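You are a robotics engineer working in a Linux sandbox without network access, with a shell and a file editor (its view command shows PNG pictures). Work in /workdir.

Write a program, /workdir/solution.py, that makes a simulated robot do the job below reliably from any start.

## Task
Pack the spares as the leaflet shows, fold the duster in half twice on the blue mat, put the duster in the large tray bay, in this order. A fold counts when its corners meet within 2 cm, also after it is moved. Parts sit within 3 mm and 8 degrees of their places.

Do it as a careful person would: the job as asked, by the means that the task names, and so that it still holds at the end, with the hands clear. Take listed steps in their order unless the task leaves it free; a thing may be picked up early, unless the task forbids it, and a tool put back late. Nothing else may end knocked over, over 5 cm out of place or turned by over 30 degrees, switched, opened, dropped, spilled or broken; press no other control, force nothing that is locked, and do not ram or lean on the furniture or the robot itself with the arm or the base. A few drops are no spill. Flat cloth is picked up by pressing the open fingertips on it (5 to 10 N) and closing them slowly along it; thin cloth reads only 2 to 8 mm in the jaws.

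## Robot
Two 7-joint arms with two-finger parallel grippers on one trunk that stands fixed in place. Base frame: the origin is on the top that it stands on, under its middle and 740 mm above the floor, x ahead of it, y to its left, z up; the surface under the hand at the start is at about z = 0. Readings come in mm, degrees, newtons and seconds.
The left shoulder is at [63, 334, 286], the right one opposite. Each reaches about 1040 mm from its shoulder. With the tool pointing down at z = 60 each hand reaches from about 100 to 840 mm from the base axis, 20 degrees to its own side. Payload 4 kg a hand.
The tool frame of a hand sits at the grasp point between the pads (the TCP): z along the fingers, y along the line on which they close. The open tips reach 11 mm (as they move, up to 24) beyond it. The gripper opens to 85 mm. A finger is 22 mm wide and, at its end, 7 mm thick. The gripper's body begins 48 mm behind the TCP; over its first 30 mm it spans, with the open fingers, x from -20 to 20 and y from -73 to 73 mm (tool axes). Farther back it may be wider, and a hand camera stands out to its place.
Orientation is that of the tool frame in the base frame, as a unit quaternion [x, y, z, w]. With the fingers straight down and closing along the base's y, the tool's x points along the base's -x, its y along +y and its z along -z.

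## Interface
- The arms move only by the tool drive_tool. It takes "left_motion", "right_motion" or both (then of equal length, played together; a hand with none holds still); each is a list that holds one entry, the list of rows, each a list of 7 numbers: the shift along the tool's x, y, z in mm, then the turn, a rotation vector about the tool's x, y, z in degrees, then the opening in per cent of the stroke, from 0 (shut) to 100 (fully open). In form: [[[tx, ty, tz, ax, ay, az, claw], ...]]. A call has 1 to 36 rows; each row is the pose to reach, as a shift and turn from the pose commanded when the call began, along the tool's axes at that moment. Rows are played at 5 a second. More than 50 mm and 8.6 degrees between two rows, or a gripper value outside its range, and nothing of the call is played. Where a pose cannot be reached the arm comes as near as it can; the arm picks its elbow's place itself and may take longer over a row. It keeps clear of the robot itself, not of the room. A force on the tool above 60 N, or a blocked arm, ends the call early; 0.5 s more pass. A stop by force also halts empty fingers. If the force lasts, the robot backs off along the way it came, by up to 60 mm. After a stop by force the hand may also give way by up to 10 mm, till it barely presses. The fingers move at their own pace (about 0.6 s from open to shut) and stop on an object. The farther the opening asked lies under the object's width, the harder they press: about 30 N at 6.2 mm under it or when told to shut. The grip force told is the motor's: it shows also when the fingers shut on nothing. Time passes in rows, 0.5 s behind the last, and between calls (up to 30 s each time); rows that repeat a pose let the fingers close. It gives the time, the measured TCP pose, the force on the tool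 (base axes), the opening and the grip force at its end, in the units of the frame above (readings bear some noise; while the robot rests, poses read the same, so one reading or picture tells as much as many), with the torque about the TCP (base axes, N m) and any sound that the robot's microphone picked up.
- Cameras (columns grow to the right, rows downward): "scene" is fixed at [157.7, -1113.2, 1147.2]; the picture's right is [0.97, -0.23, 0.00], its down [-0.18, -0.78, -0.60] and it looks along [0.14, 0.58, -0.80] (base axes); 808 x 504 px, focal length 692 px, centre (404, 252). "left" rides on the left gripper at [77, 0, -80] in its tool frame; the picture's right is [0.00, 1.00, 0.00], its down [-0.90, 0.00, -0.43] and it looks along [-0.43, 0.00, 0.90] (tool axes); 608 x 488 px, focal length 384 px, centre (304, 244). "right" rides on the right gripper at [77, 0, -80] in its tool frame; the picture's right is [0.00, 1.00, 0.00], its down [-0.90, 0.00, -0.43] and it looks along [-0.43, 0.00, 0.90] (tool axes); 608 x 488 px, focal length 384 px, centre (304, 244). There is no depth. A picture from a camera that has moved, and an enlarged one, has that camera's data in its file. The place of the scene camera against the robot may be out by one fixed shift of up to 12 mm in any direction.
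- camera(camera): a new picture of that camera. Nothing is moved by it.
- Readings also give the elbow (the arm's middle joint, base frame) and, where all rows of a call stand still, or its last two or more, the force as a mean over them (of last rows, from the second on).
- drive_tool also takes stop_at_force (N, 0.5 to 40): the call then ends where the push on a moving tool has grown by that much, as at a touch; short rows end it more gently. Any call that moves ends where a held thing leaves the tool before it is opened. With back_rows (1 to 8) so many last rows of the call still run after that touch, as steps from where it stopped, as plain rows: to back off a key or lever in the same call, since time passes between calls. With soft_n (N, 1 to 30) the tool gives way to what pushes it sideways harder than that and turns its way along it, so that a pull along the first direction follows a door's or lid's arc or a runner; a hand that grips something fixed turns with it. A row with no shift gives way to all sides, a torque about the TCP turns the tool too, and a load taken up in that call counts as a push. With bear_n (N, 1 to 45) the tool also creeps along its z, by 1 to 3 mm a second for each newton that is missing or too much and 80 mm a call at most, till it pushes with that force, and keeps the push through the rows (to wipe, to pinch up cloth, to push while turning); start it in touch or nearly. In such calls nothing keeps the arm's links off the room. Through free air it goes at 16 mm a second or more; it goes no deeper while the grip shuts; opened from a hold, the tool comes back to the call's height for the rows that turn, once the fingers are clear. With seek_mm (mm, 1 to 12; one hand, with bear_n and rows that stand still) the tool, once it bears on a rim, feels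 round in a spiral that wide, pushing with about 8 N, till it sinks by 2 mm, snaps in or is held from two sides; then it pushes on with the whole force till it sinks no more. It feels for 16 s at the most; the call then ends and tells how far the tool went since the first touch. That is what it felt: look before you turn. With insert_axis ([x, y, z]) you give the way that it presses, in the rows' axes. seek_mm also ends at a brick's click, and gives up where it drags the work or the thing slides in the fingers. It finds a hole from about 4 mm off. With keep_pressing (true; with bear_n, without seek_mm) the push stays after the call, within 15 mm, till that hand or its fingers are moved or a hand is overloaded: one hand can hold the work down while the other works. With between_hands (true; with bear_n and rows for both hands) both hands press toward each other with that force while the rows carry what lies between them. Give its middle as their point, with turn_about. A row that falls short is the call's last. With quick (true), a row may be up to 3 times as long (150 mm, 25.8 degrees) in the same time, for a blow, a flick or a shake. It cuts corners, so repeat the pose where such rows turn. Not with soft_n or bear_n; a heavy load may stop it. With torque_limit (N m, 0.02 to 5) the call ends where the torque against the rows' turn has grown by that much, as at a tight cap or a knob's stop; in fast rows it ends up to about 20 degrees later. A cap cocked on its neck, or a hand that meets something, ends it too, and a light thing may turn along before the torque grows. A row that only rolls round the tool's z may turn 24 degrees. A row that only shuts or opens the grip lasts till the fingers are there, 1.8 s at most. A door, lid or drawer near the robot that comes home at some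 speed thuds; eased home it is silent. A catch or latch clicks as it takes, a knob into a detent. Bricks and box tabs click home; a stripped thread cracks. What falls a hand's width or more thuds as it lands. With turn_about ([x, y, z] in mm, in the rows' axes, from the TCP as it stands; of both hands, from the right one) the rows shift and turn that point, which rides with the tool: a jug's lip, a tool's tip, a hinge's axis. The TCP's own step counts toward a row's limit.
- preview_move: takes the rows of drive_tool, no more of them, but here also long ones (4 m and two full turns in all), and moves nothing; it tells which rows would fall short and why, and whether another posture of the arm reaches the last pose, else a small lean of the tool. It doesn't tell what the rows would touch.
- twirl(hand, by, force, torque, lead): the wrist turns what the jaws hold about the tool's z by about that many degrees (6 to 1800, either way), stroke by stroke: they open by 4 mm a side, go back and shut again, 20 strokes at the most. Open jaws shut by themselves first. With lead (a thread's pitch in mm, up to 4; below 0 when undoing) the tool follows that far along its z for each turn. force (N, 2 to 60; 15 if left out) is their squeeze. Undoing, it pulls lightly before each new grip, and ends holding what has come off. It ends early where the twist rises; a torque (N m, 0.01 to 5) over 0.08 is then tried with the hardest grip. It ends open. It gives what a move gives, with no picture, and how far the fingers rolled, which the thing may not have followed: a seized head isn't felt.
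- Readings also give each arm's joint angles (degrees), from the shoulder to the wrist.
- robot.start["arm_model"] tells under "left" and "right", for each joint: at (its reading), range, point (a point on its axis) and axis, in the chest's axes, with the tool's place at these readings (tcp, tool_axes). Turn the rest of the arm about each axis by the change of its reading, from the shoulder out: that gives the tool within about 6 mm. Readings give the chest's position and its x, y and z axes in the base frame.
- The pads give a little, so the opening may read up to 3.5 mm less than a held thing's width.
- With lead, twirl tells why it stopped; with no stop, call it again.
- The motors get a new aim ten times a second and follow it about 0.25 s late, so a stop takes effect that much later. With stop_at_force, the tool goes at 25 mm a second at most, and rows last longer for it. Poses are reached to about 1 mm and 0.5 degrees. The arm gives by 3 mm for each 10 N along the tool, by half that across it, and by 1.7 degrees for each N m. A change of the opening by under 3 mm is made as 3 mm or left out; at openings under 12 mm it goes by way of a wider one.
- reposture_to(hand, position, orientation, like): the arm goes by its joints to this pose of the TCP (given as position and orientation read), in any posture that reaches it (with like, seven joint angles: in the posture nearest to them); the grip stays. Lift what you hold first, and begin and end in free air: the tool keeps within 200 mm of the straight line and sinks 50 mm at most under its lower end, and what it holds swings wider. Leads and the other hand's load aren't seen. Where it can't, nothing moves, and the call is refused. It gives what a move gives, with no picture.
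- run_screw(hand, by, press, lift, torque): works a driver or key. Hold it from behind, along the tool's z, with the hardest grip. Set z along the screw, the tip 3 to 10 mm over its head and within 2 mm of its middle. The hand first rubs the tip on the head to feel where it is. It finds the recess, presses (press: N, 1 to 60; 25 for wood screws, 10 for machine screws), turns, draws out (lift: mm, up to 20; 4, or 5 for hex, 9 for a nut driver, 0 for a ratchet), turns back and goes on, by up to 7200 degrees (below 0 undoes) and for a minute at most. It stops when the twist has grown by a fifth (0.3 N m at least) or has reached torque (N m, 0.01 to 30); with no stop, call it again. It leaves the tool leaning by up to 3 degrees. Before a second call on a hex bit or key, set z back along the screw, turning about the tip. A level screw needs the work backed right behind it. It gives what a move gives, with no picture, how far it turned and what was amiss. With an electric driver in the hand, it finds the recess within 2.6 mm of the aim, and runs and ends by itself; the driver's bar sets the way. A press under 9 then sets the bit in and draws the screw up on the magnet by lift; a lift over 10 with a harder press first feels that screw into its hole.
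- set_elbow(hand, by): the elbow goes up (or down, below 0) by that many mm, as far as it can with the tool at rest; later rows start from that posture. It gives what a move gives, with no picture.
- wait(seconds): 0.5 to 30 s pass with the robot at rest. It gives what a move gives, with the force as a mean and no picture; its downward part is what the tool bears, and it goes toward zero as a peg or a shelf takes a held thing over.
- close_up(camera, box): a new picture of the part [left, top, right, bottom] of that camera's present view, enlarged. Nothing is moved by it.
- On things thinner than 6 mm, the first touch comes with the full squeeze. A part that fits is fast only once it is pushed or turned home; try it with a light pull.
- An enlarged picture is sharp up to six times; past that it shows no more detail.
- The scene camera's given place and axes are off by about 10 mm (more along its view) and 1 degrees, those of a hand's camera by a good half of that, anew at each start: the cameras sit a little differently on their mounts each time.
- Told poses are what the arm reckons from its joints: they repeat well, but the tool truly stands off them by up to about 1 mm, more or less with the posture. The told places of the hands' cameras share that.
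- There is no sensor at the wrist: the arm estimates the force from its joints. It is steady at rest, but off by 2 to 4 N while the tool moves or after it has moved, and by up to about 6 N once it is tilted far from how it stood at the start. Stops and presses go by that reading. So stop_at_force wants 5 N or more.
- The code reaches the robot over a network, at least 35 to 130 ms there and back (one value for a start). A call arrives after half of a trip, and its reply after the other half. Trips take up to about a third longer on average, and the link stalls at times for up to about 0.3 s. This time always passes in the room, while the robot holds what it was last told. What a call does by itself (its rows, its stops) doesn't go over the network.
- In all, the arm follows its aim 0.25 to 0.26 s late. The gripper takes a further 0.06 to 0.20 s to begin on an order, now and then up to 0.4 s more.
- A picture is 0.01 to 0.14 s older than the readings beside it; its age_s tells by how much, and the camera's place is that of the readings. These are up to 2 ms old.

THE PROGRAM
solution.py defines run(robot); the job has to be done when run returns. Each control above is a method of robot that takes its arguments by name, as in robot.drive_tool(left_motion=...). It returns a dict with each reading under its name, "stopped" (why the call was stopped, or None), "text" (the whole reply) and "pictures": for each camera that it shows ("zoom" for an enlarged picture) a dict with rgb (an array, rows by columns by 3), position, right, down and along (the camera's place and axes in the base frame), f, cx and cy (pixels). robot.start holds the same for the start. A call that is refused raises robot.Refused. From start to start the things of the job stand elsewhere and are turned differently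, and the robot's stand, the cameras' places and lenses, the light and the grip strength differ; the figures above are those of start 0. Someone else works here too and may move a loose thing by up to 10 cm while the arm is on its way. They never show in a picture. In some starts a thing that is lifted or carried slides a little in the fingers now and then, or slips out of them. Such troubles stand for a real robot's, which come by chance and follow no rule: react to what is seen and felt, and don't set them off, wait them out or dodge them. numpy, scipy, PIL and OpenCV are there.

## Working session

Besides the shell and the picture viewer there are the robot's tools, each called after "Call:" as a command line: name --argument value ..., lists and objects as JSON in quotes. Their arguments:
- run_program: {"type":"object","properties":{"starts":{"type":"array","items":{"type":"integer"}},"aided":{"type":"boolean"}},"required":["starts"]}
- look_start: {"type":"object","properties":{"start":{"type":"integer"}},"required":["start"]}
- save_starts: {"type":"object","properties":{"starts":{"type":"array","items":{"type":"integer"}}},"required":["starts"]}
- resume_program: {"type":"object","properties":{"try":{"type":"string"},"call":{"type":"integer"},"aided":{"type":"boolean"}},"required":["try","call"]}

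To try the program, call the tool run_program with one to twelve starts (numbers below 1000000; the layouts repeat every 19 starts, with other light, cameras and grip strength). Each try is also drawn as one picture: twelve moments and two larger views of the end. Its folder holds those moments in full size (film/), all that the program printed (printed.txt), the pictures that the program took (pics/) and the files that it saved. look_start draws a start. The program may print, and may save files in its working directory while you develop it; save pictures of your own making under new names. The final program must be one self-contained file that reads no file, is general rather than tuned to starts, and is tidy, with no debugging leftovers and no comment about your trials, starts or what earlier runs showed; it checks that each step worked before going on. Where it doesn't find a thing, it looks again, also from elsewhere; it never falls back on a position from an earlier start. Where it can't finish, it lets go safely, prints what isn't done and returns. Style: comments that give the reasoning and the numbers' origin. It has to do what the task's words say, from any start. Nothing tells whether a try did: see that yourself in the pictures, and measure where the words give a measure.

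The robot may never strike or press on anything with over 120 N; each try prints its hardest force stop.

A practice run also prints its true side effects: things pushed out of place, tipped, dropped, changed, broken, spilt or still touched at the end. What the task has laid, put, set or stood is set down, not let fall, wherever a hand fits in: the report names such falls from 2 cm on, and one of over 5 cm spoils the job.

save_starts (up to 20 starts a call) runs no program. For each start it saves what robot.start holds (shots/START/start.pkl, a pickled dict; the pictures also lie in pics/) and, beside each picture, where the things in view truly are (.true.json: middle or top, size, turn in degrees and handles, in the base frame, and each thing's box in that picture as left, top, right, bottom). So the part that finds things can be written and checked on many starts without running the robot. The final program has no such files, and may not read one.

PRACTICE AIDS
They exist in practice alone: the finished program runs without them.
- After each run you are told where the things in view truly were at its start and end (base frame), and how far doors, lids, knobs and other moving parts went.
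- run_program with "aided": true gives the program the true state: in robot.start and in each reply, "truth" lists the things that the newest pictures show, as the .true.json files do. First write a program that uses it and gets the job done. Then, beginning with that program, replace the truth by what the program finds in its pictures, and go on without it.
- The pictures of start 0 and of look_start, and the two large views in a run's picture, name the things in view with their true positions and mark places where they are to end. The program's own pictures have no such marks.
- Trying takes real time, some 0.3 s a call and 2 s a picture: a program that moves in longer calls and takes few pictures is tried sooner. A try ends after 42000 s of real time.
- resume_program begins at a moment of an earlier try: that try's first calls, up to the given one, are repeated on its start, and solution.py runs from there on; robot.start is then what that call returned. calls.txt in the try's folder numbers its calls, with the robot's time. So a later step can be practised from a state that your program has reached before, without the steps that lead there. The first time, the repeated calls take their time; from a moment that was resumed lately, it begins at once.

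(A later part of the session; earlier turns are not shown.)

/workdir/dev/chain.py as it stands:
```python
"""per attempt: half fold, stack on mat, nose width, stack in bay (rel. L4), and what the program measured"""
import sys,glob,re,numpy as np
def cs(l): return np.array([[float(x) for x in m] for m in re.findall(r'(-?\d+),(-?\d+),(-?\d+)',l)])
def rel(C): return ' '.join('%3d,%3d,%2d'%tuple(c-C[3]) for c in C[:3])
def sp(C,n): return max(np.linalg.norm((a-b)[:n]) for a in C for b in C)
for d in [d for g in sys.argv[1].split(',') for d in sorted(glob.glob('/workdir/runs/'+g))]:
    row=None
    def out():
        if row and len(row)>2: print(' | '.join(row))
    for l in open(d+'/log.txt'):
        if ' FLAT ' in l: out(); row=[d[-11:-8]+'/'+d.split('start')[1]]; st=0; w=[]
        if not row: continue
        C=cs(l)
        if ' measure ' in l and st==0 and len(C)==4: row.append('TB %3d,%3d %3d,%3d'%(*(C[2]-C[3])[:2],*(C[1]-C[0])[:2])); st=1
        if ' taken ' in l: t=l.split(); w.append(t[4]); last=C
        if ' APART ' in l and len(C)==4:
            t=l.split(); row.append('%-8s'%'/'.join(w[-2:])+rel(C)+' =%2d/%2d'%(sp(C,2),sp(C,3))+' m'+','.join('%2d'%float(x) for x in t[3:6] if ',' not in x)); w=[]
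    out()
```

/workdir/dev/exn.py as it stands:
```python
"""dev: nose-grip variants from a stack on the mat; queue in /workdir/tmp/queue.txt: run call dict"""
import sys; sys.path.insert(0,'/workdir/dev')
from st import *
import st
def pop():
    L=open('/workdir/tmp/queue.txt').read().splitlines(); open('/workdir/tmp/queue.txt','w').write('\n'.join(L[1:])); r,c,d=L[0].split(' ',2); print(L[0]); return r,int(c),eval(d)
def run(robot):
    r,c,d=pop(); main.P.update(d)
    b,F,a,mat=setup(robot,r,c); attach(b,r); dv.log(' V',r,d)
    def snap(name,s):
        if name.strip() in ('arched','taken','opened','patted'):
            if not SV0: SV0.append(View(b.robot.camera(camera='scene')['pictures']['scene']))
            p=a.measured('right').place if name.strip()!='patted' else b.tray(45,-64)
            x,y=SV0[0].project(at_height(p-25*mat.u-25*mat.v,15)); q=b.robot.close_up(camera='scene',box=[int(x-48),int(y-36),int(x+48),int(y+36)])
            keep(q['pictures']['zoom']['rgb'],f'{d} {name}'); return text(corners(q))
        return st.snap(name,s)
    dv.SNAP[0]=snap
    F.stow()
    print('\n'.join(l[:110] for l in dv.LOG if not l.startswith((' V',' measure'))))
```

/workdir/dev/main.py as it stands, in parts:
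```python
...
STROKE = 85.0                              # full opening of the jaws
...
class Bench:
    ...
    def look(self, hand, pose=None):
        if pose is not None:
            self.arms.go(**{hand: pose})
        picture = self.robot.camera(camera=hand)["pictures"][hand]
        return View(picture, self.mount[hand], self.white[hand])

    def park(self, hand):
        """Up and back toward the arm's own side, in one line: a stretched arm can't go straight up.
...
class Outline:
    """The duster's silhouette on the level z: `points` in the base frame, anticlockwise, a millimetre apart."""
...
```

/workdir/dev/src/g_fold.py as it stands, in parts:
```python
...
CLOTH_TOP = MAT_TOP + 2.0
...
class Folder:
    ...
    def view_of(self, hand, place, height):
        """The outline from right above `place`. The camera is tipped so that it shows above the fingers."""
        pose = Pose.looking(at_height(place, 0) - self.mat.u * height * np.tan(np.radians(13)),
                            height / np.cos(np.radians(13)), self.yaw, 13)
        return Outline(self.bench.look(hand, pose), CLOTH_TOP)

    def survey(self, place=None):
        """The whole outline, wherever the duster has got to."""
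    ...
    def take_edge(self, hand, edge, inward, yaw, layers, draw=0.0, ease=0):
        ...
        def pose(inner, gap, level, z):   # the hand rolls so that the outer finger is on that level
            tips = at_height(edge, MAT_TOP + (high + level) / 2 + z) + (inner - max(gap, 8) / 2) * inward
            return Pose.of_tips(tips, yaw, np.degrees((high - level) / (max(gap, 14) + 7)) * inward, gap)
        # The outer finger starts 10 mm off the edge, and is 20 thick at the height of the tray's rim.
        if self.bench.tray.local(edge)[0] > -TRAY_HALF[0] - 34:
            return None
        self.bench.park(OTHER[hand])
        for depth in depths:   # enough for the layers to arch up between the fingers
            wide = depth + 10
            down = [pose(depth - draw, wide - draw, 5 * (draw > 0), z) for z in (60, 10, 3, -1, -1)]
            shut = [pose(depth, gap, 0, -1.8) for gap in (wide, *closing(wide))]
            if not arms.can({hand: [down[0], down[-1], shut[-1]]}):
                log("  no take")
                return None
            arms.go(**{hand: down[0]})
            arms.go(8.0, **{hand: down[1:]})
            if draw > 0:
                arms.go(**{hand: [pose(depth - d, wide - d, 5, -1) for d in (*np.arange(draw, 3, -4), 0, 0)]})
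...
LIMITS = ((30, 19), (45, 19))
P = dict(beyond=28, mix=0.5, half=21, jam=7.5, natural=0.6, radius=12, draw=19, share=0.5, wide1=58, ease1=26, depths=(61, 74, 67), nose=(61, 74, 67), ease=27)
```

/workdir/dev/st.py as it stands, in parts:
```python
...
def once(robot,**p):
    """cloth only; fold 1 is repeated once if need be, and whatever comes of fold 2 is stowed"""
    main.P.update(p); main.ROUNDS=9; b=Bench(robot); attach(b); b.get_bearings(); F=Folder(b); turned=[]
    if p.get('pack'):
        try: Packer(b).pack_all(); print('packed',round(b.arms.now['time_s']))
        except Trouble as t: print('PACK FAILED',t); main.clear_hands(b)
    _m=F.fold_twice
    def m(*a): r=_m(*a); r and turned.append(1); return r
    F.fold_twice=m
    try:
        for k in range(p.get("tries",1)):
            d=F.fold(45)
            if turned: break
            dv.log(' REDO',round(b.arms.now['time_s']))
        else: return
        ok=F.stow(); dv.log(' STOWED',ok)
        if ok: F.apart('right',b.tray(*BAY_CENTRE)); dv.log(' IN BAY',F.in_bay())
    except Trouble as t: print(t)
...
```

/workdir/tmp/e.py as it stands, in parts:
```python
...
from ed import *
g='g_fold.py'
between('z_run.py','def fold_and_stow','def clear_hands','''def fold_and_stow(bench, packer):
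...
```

View /workdir/tmp/m.png

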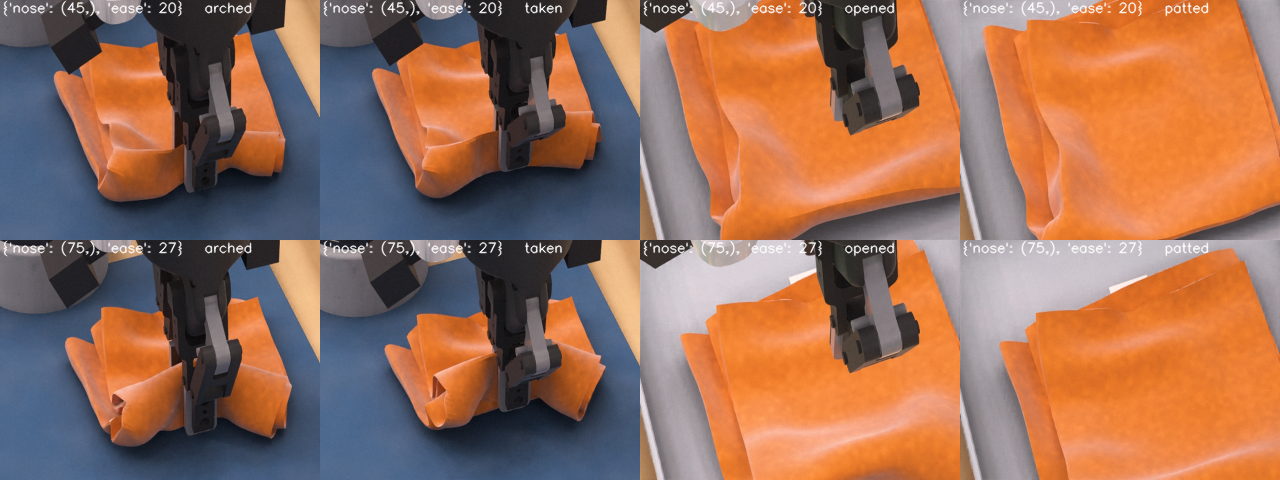

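```bash
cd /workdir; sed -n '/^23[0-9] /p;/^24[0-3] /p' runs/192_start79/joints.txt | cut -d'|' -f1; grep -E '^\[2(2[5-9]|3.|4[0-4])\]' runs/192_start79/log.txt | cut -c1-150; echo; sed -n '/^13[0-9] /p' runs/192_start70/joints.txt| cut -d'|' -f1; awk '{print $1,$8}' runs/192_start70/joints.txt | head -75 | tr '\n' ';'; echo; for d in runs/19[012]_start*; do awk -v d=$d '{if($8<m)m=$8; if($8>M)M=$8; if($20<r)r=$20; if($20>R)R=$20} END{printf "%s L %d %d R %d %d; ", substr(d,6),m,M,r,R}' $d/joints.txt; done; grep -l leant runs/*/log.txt
```

```text
230 326 -179 53 : 33 71 -71 76 67 77 -18 
231 372 -175 54 : 31 72 -71 71 67 79 -11 
232 371 -175 100 : 31 69 -74 69 65 83 -10 
235 232 -32 53 : 27 52 -60 113 59 52 -116 
236 235 15 50 : 22 49 -60 121 61 48 -117 
237 235 15 95 : 18 45 -66 119 54 54 -111 
242 225 51 191 : 3 38 -87 117 43 67 -87 
243 220 110 330 : 50 -5 -3 107 0 78 -9 
[226]   untucked 25.34 188,-61,4 109,150,11 -102,191,15 -86,-78,12 |384
[228]  truth 188,-61,4 109,150,11 -102,191,15 -86,-78,12 |384 0.92
[228]  flat? 0.95 [238.1 290.2 299.8 248.2] [16.8 17.4  1.3 23.9] 16.97
[233]   rolled 16.82 188,-61,4 135,178,10 -102,191,15 -86,-78,12 |384
[238]   rolled 17.43 188,-61,4 135,178,10 -105,195,9 -86,-78,12 |389
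[239]   ?? cannot fall short: row 4 (row 4: joint 4 at its end (1 is at the shoulder); short by 16.0 mm and 0.0 degrees; no clear posture reaches the 
[240]   ?? cannot fall short: row 4 (row 4: joint 4 at its end (1 is at the shoulder); short by 16.0 mm and 0.0 degrees; no clear posture reaches the 
[241]   ?? cannot fall short: row 4 (row 4: joint 4 at its end (1 is at the shoulder); short by 16.0 mm and 0.0 degrees; no clear posture reaches the 
[242]   !! stopped in row 5 (left hand): the arm was blocked (upper arm on something outside); the commanded pose is now the measured one the left upp

130 68 -97 44 : 52 56 -61 108 61 56 -96 
131 68 -97 27 : 53 58 -59 108 63 54 -97 
132 68 -97 27 : 54 57 -58 108 63 54 -97 
133 68 -97 27 : 53 57 -58 109 63 54 -97 
134 68 -97 28 : 53 57 -58 109 63 54 -97 
135 68 -98 29 : 54 57 -58 108 62 54 -97 
136 123 -26 309 : 24 33 -90 96 33 85 -71 
137 201 51 287 : -1 36 -102 106 36 84 -63 
138 12 -138 39 : 62 59 -59 100 59 58 -99 
139 12 -139 39 : 62 59 -58 99 59 58 -99 
1 -7;2 0;3 0;5 0;7 0;9 0;11 0;13 0;15 0;16 -28;18 -30;20 -18;22 -43;24 -6;26 9;28 7;29 -12;32 -18;33 -16;34 -15;35 -15;36 -15;37 -22;38 -4;39 -2;40 -2;43 -2;44 -2;45 -2;46 -2;47 -2;48 -8;49 -11;50 -14;51 -7;52 -7;53 -14;54 -14;55 -22;58 -17;59 -17;60 -20;61 -23;64 -20;65 -18;66 -21;67 -22;70 -20;71 -10;72 -8;73 -7;74 -7;75 -7;76 -7;77 -7;78 -18;79 -19;80 -12;81 -12;82 -12;83 -14;84 -14;85 -14;88 -2;89 -2;90 -2;92 -90;94 -88;95 -74;96 -67;97 -65;98 -65;99 -65;100 -65;101 -65;
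190_start44 L -42 21 R -34 39; 190_start45 L -36 60 R -71 161; 190_start46 L -20 34 R -41 37; 190_start47 L -41 19 R -34 129; 190_start48 L -106 24 R -50 135; 190_start49 L -41 21 R -78 33; 190_start50 L -54 6 R -53 59; 190_start51 L -59 3 R -132 162; 190_start52 L -36 62 R -32 143; 190_start53 L -32 60 R -28 23; 190_start54 L -44 10 R -38 45; 190_start55 L -38 20 R -24 140; 191_start56 L -31 22 R -32 50; 191_start57 L -34 19 R 0 60; 191_start58 L -58 12 R -77 73; 191_start59 L -58 20 R -25 65; 191_start60 L -44 20 R -33 39; 191_start61 L -37 15 R -30 42; 191_start62 L -50 15 R -34 69; 191_start63 L -50 63 R -65 74; 191_start64 L -45 25 R -57 132; 191_start65 L -36 65 R -48 50; 191_start66 L -110 41 R -53 39; 191_start67 L -45 13 R -63 67; 192_start68 L -38 62 R -76 64; 192_start69 L -54 0 R -50 16; 192_start70 L -102 9 R -42 44; 192_start71 L -69 28 R -44 98; 192_start72 L -26 37 R -23 39; 192_start73 L -49 59 R -34 38; 192_start74 L -57 9 R -11 46; 192_start75 L -72 29 R -46 135; 192_start76 L -73 66 R -45 66; 192_start77 L -66 26 R -36 55; 192_start78 L -47 30 R -14 60; 192_start79 L -118 0 R -21 132; runs/151_start5/log.txt
runs/156_start14/log.txt
runs/192_start70/log.txt
runs/192_start79/log.txt
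```

View /workdir/start0/pics/000_scene.png

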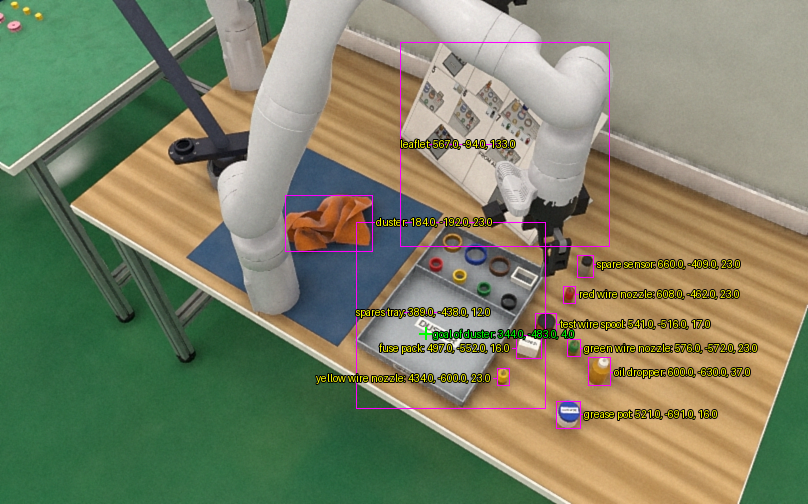

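```bash
cd /workdir; for d in runs/19[012]_start*; do awk -v d=$d '{if($8<-48 && p>=-48) print substr(d,6), pl, "->", $1,$2,$3,$4,":",$6,$7,$8; p=$8; pl=$1" "$2" "$3" "$4" : "$6" "$7" "$8}' $d/joints.txt; done | head -70
```

```text
190_start48 315 180 -344 90 : 78 64 -7 -> 317 175 -306 149 : 59 76 -92
190_start48 448 176 -247 54 : 50 56 -48 -> 449 176 -289 42 : 59 66 -49
190_start48 462 174 -322 111 : 66 66 -48 -> 465 224 -211 54 : 45 66 -61
190_start48 484 39 -116 28 : 73 46 -31 -> 485 138 -40 312 : 27 26 -75
190_start50 380 136 -22 128 : 79 24 -5 -> 383 302 -206 80 : 43 59 -49
190_start50 387 276 -178 29 : 43 63 -48 -> 391 262 -165 67 : 42 58 -50
190_start50 394 114 -12 100 : 51 29 -48 -> 398 175 -77 57 : 40 56 -53
190_start50 399 146 -47 45 : 44 47 -48 -> 400 146 -47 90 : 41 43 -54
190_start50 404 171 -23 45 : 39 46 -48 -> 405 171 -22 90 : 35 41 -54
190_start50 411 145 -11 55 : 44 40 -46 -> 412 145 -11 90 : 40 37 -51
190_start51 20 172 7 137 : 51 21 -25 -> 22 112 -81 223 : 44 24 -50
190_start51 476 356 -105 89 : 33 50 -43 -> 478 174 -85 445 : 43 13 -49
190_start51 526 140 -23 130 : 76 24 -8 -> 529 314 -196 82 : 41 59 -51
190_start51 531 306 -189 22 : 41 63 -48 -> 532 286 -171 29 : 41 64 -50
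190_start51 539 112 -9 97 : 59 28 -45 -> 543 181 -73 57 : 37 58 -58
191_start58 823 163 54 130 : 37 20 -41 -> 824 134 -77 445 : 47 11 -49
191_start58 827 139 -40 220 : 43 21 -47 -> 828 122 43 111 : 36 28 -55
191_start58 834 123 41 29 : 52 38 -36 -> 835 123 42 86 : 41 31 -50
191_start59 387 170 -21 92 : 41 35 -44 -> 388 170 -21 250 : 28 21 -58
191_start59 496 22 -164 52 : 68 52 -44 -> 497 119 -65 97 : 48 40 -50
191_start59 593 186 -79 45 : 43 49 -45 -> 594 186 -80 90 : 41 45 -49
191_start59 598 212 -55 45 : 39 48 -45 -> 599 212 -54 90 : 36 44 -50
191_start62 276 174 -72 221 : 58 22 -22 -> 277 212 -25 112 : 32 36 -50
191_start63 341 156 -39 98 : 60 27 -32 -> 345 220 -105 59 : 41 57 -49
191_start63 346 191 -77 45 : 42 49 -46 -> 347 191 -76 91 : 40 45 -50
191_start63 351 217 -52 46 : 37 48 -46 -> 352 216 -52 90 : 35 44 -50
191_start66 362 292 -234 98 : 54 55 -29 -> 364 146 -104 446 : 50 16 -49
191_start66 374 205 16 28 : 46 38 -26 -> 375 143 -41 310 : 39 17 -50
191_start66 380 201 15 130 : 30 28 -47 -> 381 135 -77 446 : 41 13 -58
191_start66 386 268 -213 89 : 50 52 -35 -> 388 142 -107 445 : 47 18 -57
191_start66 393 289 -230 97 : 52 56 -35 -> 395 142 -104 445 : 46 18 -57
191_start66 401 288 -230 97 : 51 56 -37 -> 403 142 -105 446 : 45 19 -60
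191_start66 408 292 -234 98 : 51 57 -39 -> 410 143 -107 445 : 45 20 -62
191_start66 419 205 12 29 : 38 42 -38 -> 420 147 -45 311 : 32 21 -63
191_start66 423 204 12 36 : 36 42 -41 -> 424 204 13 130 : 25 32 -56
191_start66 431 278 -219 87 : 48 54 -40 -> 433 152 -105 444 : 42 20 -65
191_start66 438 300 -239 98 : 50 58 -41 -> 440 152 -103 446 : 41 20 -65
191_start66 446 309 -249 99 : 50 61 -42 -> 448 153 -125 446 : 46 24 -65
191_start66 453 317 -257 95 : 50 62 -43 -> 455 154 -132 445 : 47 25 -65
191_start66 465 219 -22 28 : 36 46 -44 -> 466 158 -58 310 : 31 27 -68
191_start66 469 215 2 36 : 32 45 -47 -> 470 215 3 129 : 23 36 -60
191_start66 477 269 -211 88 : 46 54 -43 -> 479 144 -103 444 : 41 21 -68
191_start66 484 288 -231 97 : 49 59 -45 -> 486 143 -102 444 : 41 22 -70
191_start66 492 300 -243 97 : 49 61 -46 -> 494 143 -132 445 : 48 26 -67
191_start66 499 304 -248 97 : 49 62 -46 -> 501 141 -133 445 : 48 26 -67
191_start66 511 205 -10 29 : 35 46 -47 -> 512 143 -42 311 : 27 26 -74
191_start66 523 266 -209 88 : 46 55 -46 -> 525 144 -102 445 : 40 22 -71
191_start66 530 286 -229 98 : 48 59 -46 -> 532 144 -101 445 : 40 22 -71
191_start66 538 287 -230 98 : 48 59 -46 -> 540 143 -106 446 : 41 23 -72
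191_start66 545 293 -237 97 : 48 60 -47 -> 547 143 -112 446 : 42 24 -71
192_start69 20 160 7 136 : 50 21 -28 -> 22 105 -83 223 : 43 26 -54
192_start69 152 111 -19 102 : 55 28 -43 -> 156 178 -85 60 : 41 55 -51
192_start69 157 147 -57 46 : 46 46 -46 -> 158 147 -56 91 : 43 42 -50
192_start69 162 171 -31 46 : 41 45 -46 -> 163 171 -31 91 : 37 40 -51
192_start69 259 89 -31 98 : 52 35 -47 -> 261 119 -84 445 : 49 13 -51
192_start69 275 152 22 126 : 42 24 -41 -> 276 136 -75 446 : 44 11 -53
192_start69 281 365 -79 96 : 28 49 -45 -> 283 126 -75 446 : 46 11 -52
192_start69 289 362 -79 95 : 28 48 -44 -> 291 126 -74 447 : 46 11 -51
192_start70 90 179 -335 86 : 79 62 -2 -> 92 143 -107 447 : 39 32 -90
192_start70 146 127 -159 54 : 55 53 -47 -> 147 170 -115 100 : 44 46 -52
192_start70 152 113 -38 54 : 50 43 -47 -> 153 113 -37 100 : 45 38 -53
192_start70 257 121 70 28 : 44 40 -44 -> 258 92 4 311 : 20 22 -87
192_start70 306 292 -238 96 : 49 60 -46 -> 308 157 -105 444 : 39 22 -71
192_start71 296 202 11 130 : 35 26 -41 -> 297 131 -78 446 : 46 12 -51
192_start71 302 161 -109 99 : 48 43 -46 -> 303 132 -77 445 : 45 12 -52
192_start71 310 55 -195 71 : 69 50 -38 -> 311 134 -78 445 : 46 12 -51
192_start71 314 139 -42 220 : 42 22 -48 -> 315 161 -1 112 : 30 39 -64
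192_start71 339 217 -3 35 : 38 42 -38 -> 340 217 -3 130 : 29 32 -51
192_start71 348 269 -214 87 : 50 53 -37 -> 350 147 -104 446 : 44 19 -60
192_start71 362 316 -262 95 : 54 61 -34 -> 364 149 -153 444 : 55 25 -54
```

```bash
cd /workdir; for d in runs/19[012]_start*; do awk -v d=$d '/ FLAT /{f=1} f&&/pinched/{p=$4" "$5" "$7" "$8} f&&/ measure /{print substr(d,6), p, $0; f=0}' $d/log.txt; done | sed 's/measure//; s/True//; s/_start/\//' | cut -c1-170; python3 dev/f1.py '190_start*,191_start*' >/dev/null
```

```text
190/44 29, 2.0) 29, 2.0) [320]   [277.7 132.3 275.8 137.9] [3.  4.4 0.4 0.1] 3.59  159,149,16 163,160,20 -104,158,16 -110,142,18 |273
190/45 28, 7.5) 30, 7.5) [489]   [287.3 136.6 271.9 132.4] [ 4.9 17.5  1.   0.9] 11.66  179,138,11 170,140,12 -103,143,14 -96,149,16 |282
190/46 28, 4.9) 28, 3.8) [490]   [289.1 138.7 266.6 131.8] [ 8.6 13.   4.8  6.8] 9.38  181,142,6 172,149,4 -106,145,6 -96,151,4 |286
190/47 28, 2.0) 30, 2.0) [308]   [277.7 136.2 277.2 138.8] [4.8 3.6 1.4 2.1] 3.12  167,156,4 166,157,4 -107,157,7 -108,156,4 |275
190/49 28, 4.4) 30, 2.1) [462]   [278.8 132.4 274.5 133.7] [7.7 3.8 2.  1.9] 11.26  176,150,4 161,158,4 -102,154,17 -99,152,15 |279
190/50 29, 3.1) 31, 4.4) [377]   [283.7 133.8 275.9 130.7] [7.1 2.6 3.5 1.2] 4.5  165,147,14 172,139,14 -99,158,20 -112,153,16 |284
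190/51 29, 2.0) 29, 4.8) [523]   [282.4 133.4 274.4 140.3] [9.2 6.4 4.6 0.6] 7.46  167,159,13 174,137,10 -92,149,24 -106,151,8 |280
190/52 28, 1.9) 30, 1.9) [312]   [276.1 136.5 277.6 136.5] [2.7 5.3 0.3 1.2] 3.44  167,156,11 167,158,14 -102,160,9 -107,155,9 |274
190/53 29, 5.2) 30, 4.8) [292]   [284.6 130.9 276.5 132. ] [17.7  5.3  1.2  6.2] 12.26  163,144,18 175,137,10 -95,139,10 -109,145,13 |284
190/55 28, 2.8) 29, 3.2) [340]   [297.1 154.5 280.2 127.7] [ 8.7 23.1  4.9  1.2] 19.05  156,153,7 184,138,4 -88,174,8 -109,142,4 |293
191/58 29, 2.0) 30, 7.2) [412]   [281.5 141.  272.9 127.8] [7.9 8.2 4.4 6.4] 12.56  173,142,11 176,132,8 -90,158,15 -100,150,15 |276
191/59 28, 5.6) 30, 8.9) [314]   [294.  138.7 274.4 133.9] [20.8  5.2  1.5  0.5] 17.79  182,129,7 163,158,12 -110,157,12 -93,159,4 |294
191/59 28, 4.0) 30, 2.0) [572]   [270.1 139.9 277.5 133.8] [0.6 5.9 1.8 0.2] 3.47  159,151,14 164,159,19 -93,155,39 -95,154,11 |259
191/60 28, 4.4) 29, 4.4) [405]   [275.2 134.  274.8 138.2] [3.3 1.3 1.1 0.5] 4.25  165,156,9 165,160,10 -107,159,9 -110,158,8 |275
191/62 28, 2.0) 29, 2.0) [339]   [282.6 134.1 279.5 139.7] [11.   1.7  3.6  0.8] 9.46  163,168,15 171,145,4 -85,157,5 -110,152,10 |281
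191/62 29, 7.5) 29, 7.2) [413]   [286.2 135.1 275.9 133.2] [19.4  7.7  9.   6.7] 15.7  158,148,4 176,124,12 -92,142,11 -109,145,4 |286
191/63 28, 2.1) 29, 2.1) [325]   [279.8 136.8 275.4 136.3] [10.4  4.6  1.   1. ] 6.72  173,149,6 165,149,20 -104,154,16 -102,158,4 |277
191/63 28, 2.1) 30, 2.1) [656]   [285.1 144.3 274.3 132.5] [13.9 12.   1.3  5.4] 15.19  175,146,7 147,155,38 -106,143,7 -95,170,14 |281
191/64 28, 4.9) 30, 0.0) [446]   [270.7 241.1 273.7 282.1] [4.8 7.1 3.8 7.3] 5.24  145,-79,4 160,193,11 -111,186,17 -121,-44,6 |369
191/64 28, 2.0) 30, 2.0) [517]   [279.3 138.5 280.1 134.6] [9.4 3.6 3.6 0.6] 7.02  161,138,14 166,151,8 -104,158,19 -107,156,9 |274
191/65 28, 4.8) 30, 3.9) [472]   [274.9 143.  279.8 120.6] [11.7 17.1  2.7  8.2] 11.59  161,143,19 173,131,20 -89,158,15 -104,142,19 |277
191/65 28, 4.8) 29, 2.0) [598]   [274.1 134.  269.3 137.9] [ 4.3 11.7  1.3  0.4] 8.03  169,153,6 163,157,21 -98,150,14 -103,148,13 |272
191/67 28, 2.0) 30, 2.0) [298]   [286.4 138.9 274.8 134.4] [10.9  4.4  0.5  1.3] 9.13  168,157,4 180,145,6 -90,155,9 -104,156,10 |285
191/67 29, 6.8) 30, 8.0) [591]   [265.8 111.  276.9 136.3] [8.1 0.5 3.9 0.4] 7.13  151,158,17 154,142,17 -109,135,12 -74,101,4 |263
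192/68 31, 2.0) 32, 2.8) [110]   [283.  137.4 273.5 124.1] [ 4.7 14.1  0.6  0.5] 9.68  171,140,4 172,142,16 -91,148,29 -104,145,10 |276
192/68 30, 2.0) 33, 3.2) [295]   [275.2 139.2 276.9 124.5] [0.4 7.7 2.7 1.9] 5.17  174,139,4 174,143,12 -92,157,26 -103,153,8 |278
192/69 30, 7.5) 31, 2.7) [135]   [272.7 135.1 267.8 122.2] [ 6.7  3.2 16.7  4.2] 16.71  164,122,4 161,144,12 -108,140,10 -110,131,7 |274
192/69 30, 13.2) 31, 12.9) [306]   [270.9 256.3 270.6 252.8] [4.5 6.6 8.9 5.9] 6.56  153,-9,17 116,228,1 -151,172,9 -115,-69,9 |376
192/70 30, 2.4) 33, 2.4) [110]   [274.1 135.7 277.4 133.9] [11.8  2.1  1.2  0.8] 8.43  147,122,4 152,132,37 -103,140,19 -105,141,12 |259
192/70 29, 2.4) 32, 7.7) [341]   [274.5 133.6 270.9 135.5] [11.8 13.2  1.   1.5] 17.51  153,136,4 152,151,23 -107,142,23 -94,159,4 |261
192/71 34, 4.8) 34, 2.0) [200]   [271.3 121.8 272.8 153.6] [11.1  0.2  3.5  2. ] 8.37  170,134,4 156,166,17 -100,144,21 -103,129,16 |273
192/72 30, 2.6) 32, 3.8) [134]   [274.4 139.4 279.7 122.3] [1.5 2.8 3.5 4.5] 13.97  172,141,6 168,156,8 -100,145,12 -104,144,11 |276
192/72 30, 14.7) 32, 14.7) [333]   [275.9 240.7 273.5 256.6] [ 4.2  2.9  2.2 10.1] 6.39  154,-54,4 165,192,4 -111,195,7 -112,-45,17 |364
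192/74 30, 12.8) 39, 13.2) [90]   [269.5 250.  270.8 269. ] [5.7 4.9 8.3 2.5] 7.61  150,-80,4 152,190,10 -115,176,4 -120,-64,4 |372
192/74 29, 1.9) 31, 2.9) [132]   [275.4 139.6 276.2 129.9] [4.2 3.8 2.  2.4] 5.73  172,135,11 172,142,12 -95,159,8 -104,157,9 |277
192/75 30, 12.8) 32, 12.8) [333]   [276.6 240.  269.6 253.2] [3.7 3.3 4.7 5.9] 7  158,-54,4 161,194,2 -117,187,4 -113,-47,4 |366
192/75 29, 16.1) 32, 16.3) [367]   [273.7 242.2 270.5 239. ] [3.6 3.6 5.6 5.6] 67.02  160,-48,4 164,185,4 -115,189,4 -110,-48,4 |363
192/76 28, 2.0) 31, 2.0) [261]   [280.9 137.6 274.9 137.1] [7.5 5.8 0.8 0.3] 4.99  172,147,16 167,157,9 -106,156,9 -98,156,8 |278
192/76 29, 2.7) 31, 2.0) [638]   [286.1 135.5 276.  135.1] [10.3 14.2  2.6  1.9] 9.45  174,142,13 157,151,4 -111,137,17 -99,150,20 |285
192/77 30, 2.5) 30, 7.6) [186]   [280.7 121.8 270.7 141. ] [16.1  6.5  1.3  2.3] 10.85  171,119,4 156,140,14 -103,145,4 -100,130,4 |275
192/78 28, 7.6) 28, 2.4) [190]   [275.  124.8 268.6 115.7] [5.9 7.9 0.5 1. ] 19.37  172,144,4 165,137,19 -101,142,8 -105,143,5 |276
192/78 29, 2.8) 30, 2.0) [368]   [273.  119.9 277.9 137.3] [5.9 6.6 3.7 1.5] 4.9  168,137,16 161,140,23 -103,139,21 -102,141,11 |271
```

View /workdir/tmp/m.png

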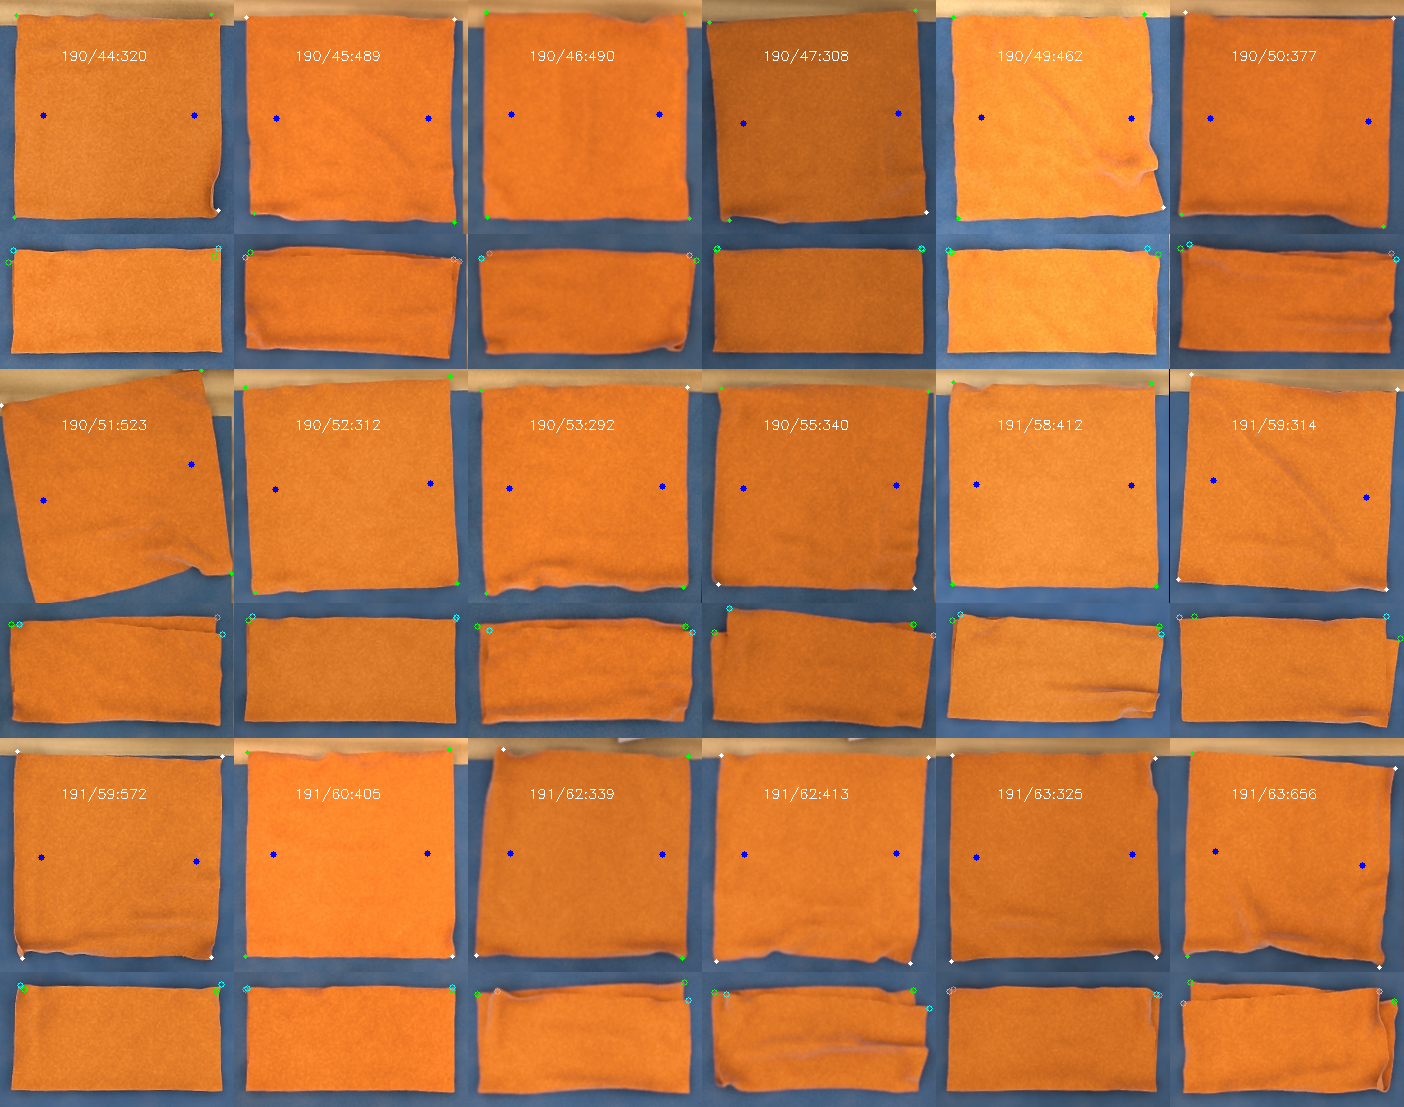

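```bash
cd /workdir; cat > /tmp/e3.py <<'EOF'
import sys; sys.path.insert(0,'dev'); from ed import *
f='g_fold.py'
sub(f,"wide = depth + 10\n","wide = min(depth + 10, STROKE)\n")
sub(f,"nose=(61, 74, 67)","nose=(77, 77, 67)")
sub(f,"wide1=58, ease1=26","wide1=45, ease1=0")
sub(f,'''        return Outline(self.bench.look(hand, pose), CLOTH_TOP)

    def survey''','''        view = self.bench.look(hand, pose)
        if hand == "left" and self.arms.now["left_joint angles"][2] < -50:   # its elbow is swinging out toward the wall
            self.bench.park(hand)
        return Outline(view, CLOTH_TOP)

    def survey''')
EOF
python3 /tmp/e3.py; bash dev/build.sh; cat > solution.py <<'EOF'
import sys; sys.path.insert(0,'/workdir/dev')
import st, dv
def run(robot):
    st.once(robot, depths=(77,61,67), half=45)
EOF
sed -i 's/main.ROUNDS=9; b=Bench/main.ROUNDS=7; b=Bench/' dev/st.py
```

```text
(no output)
```

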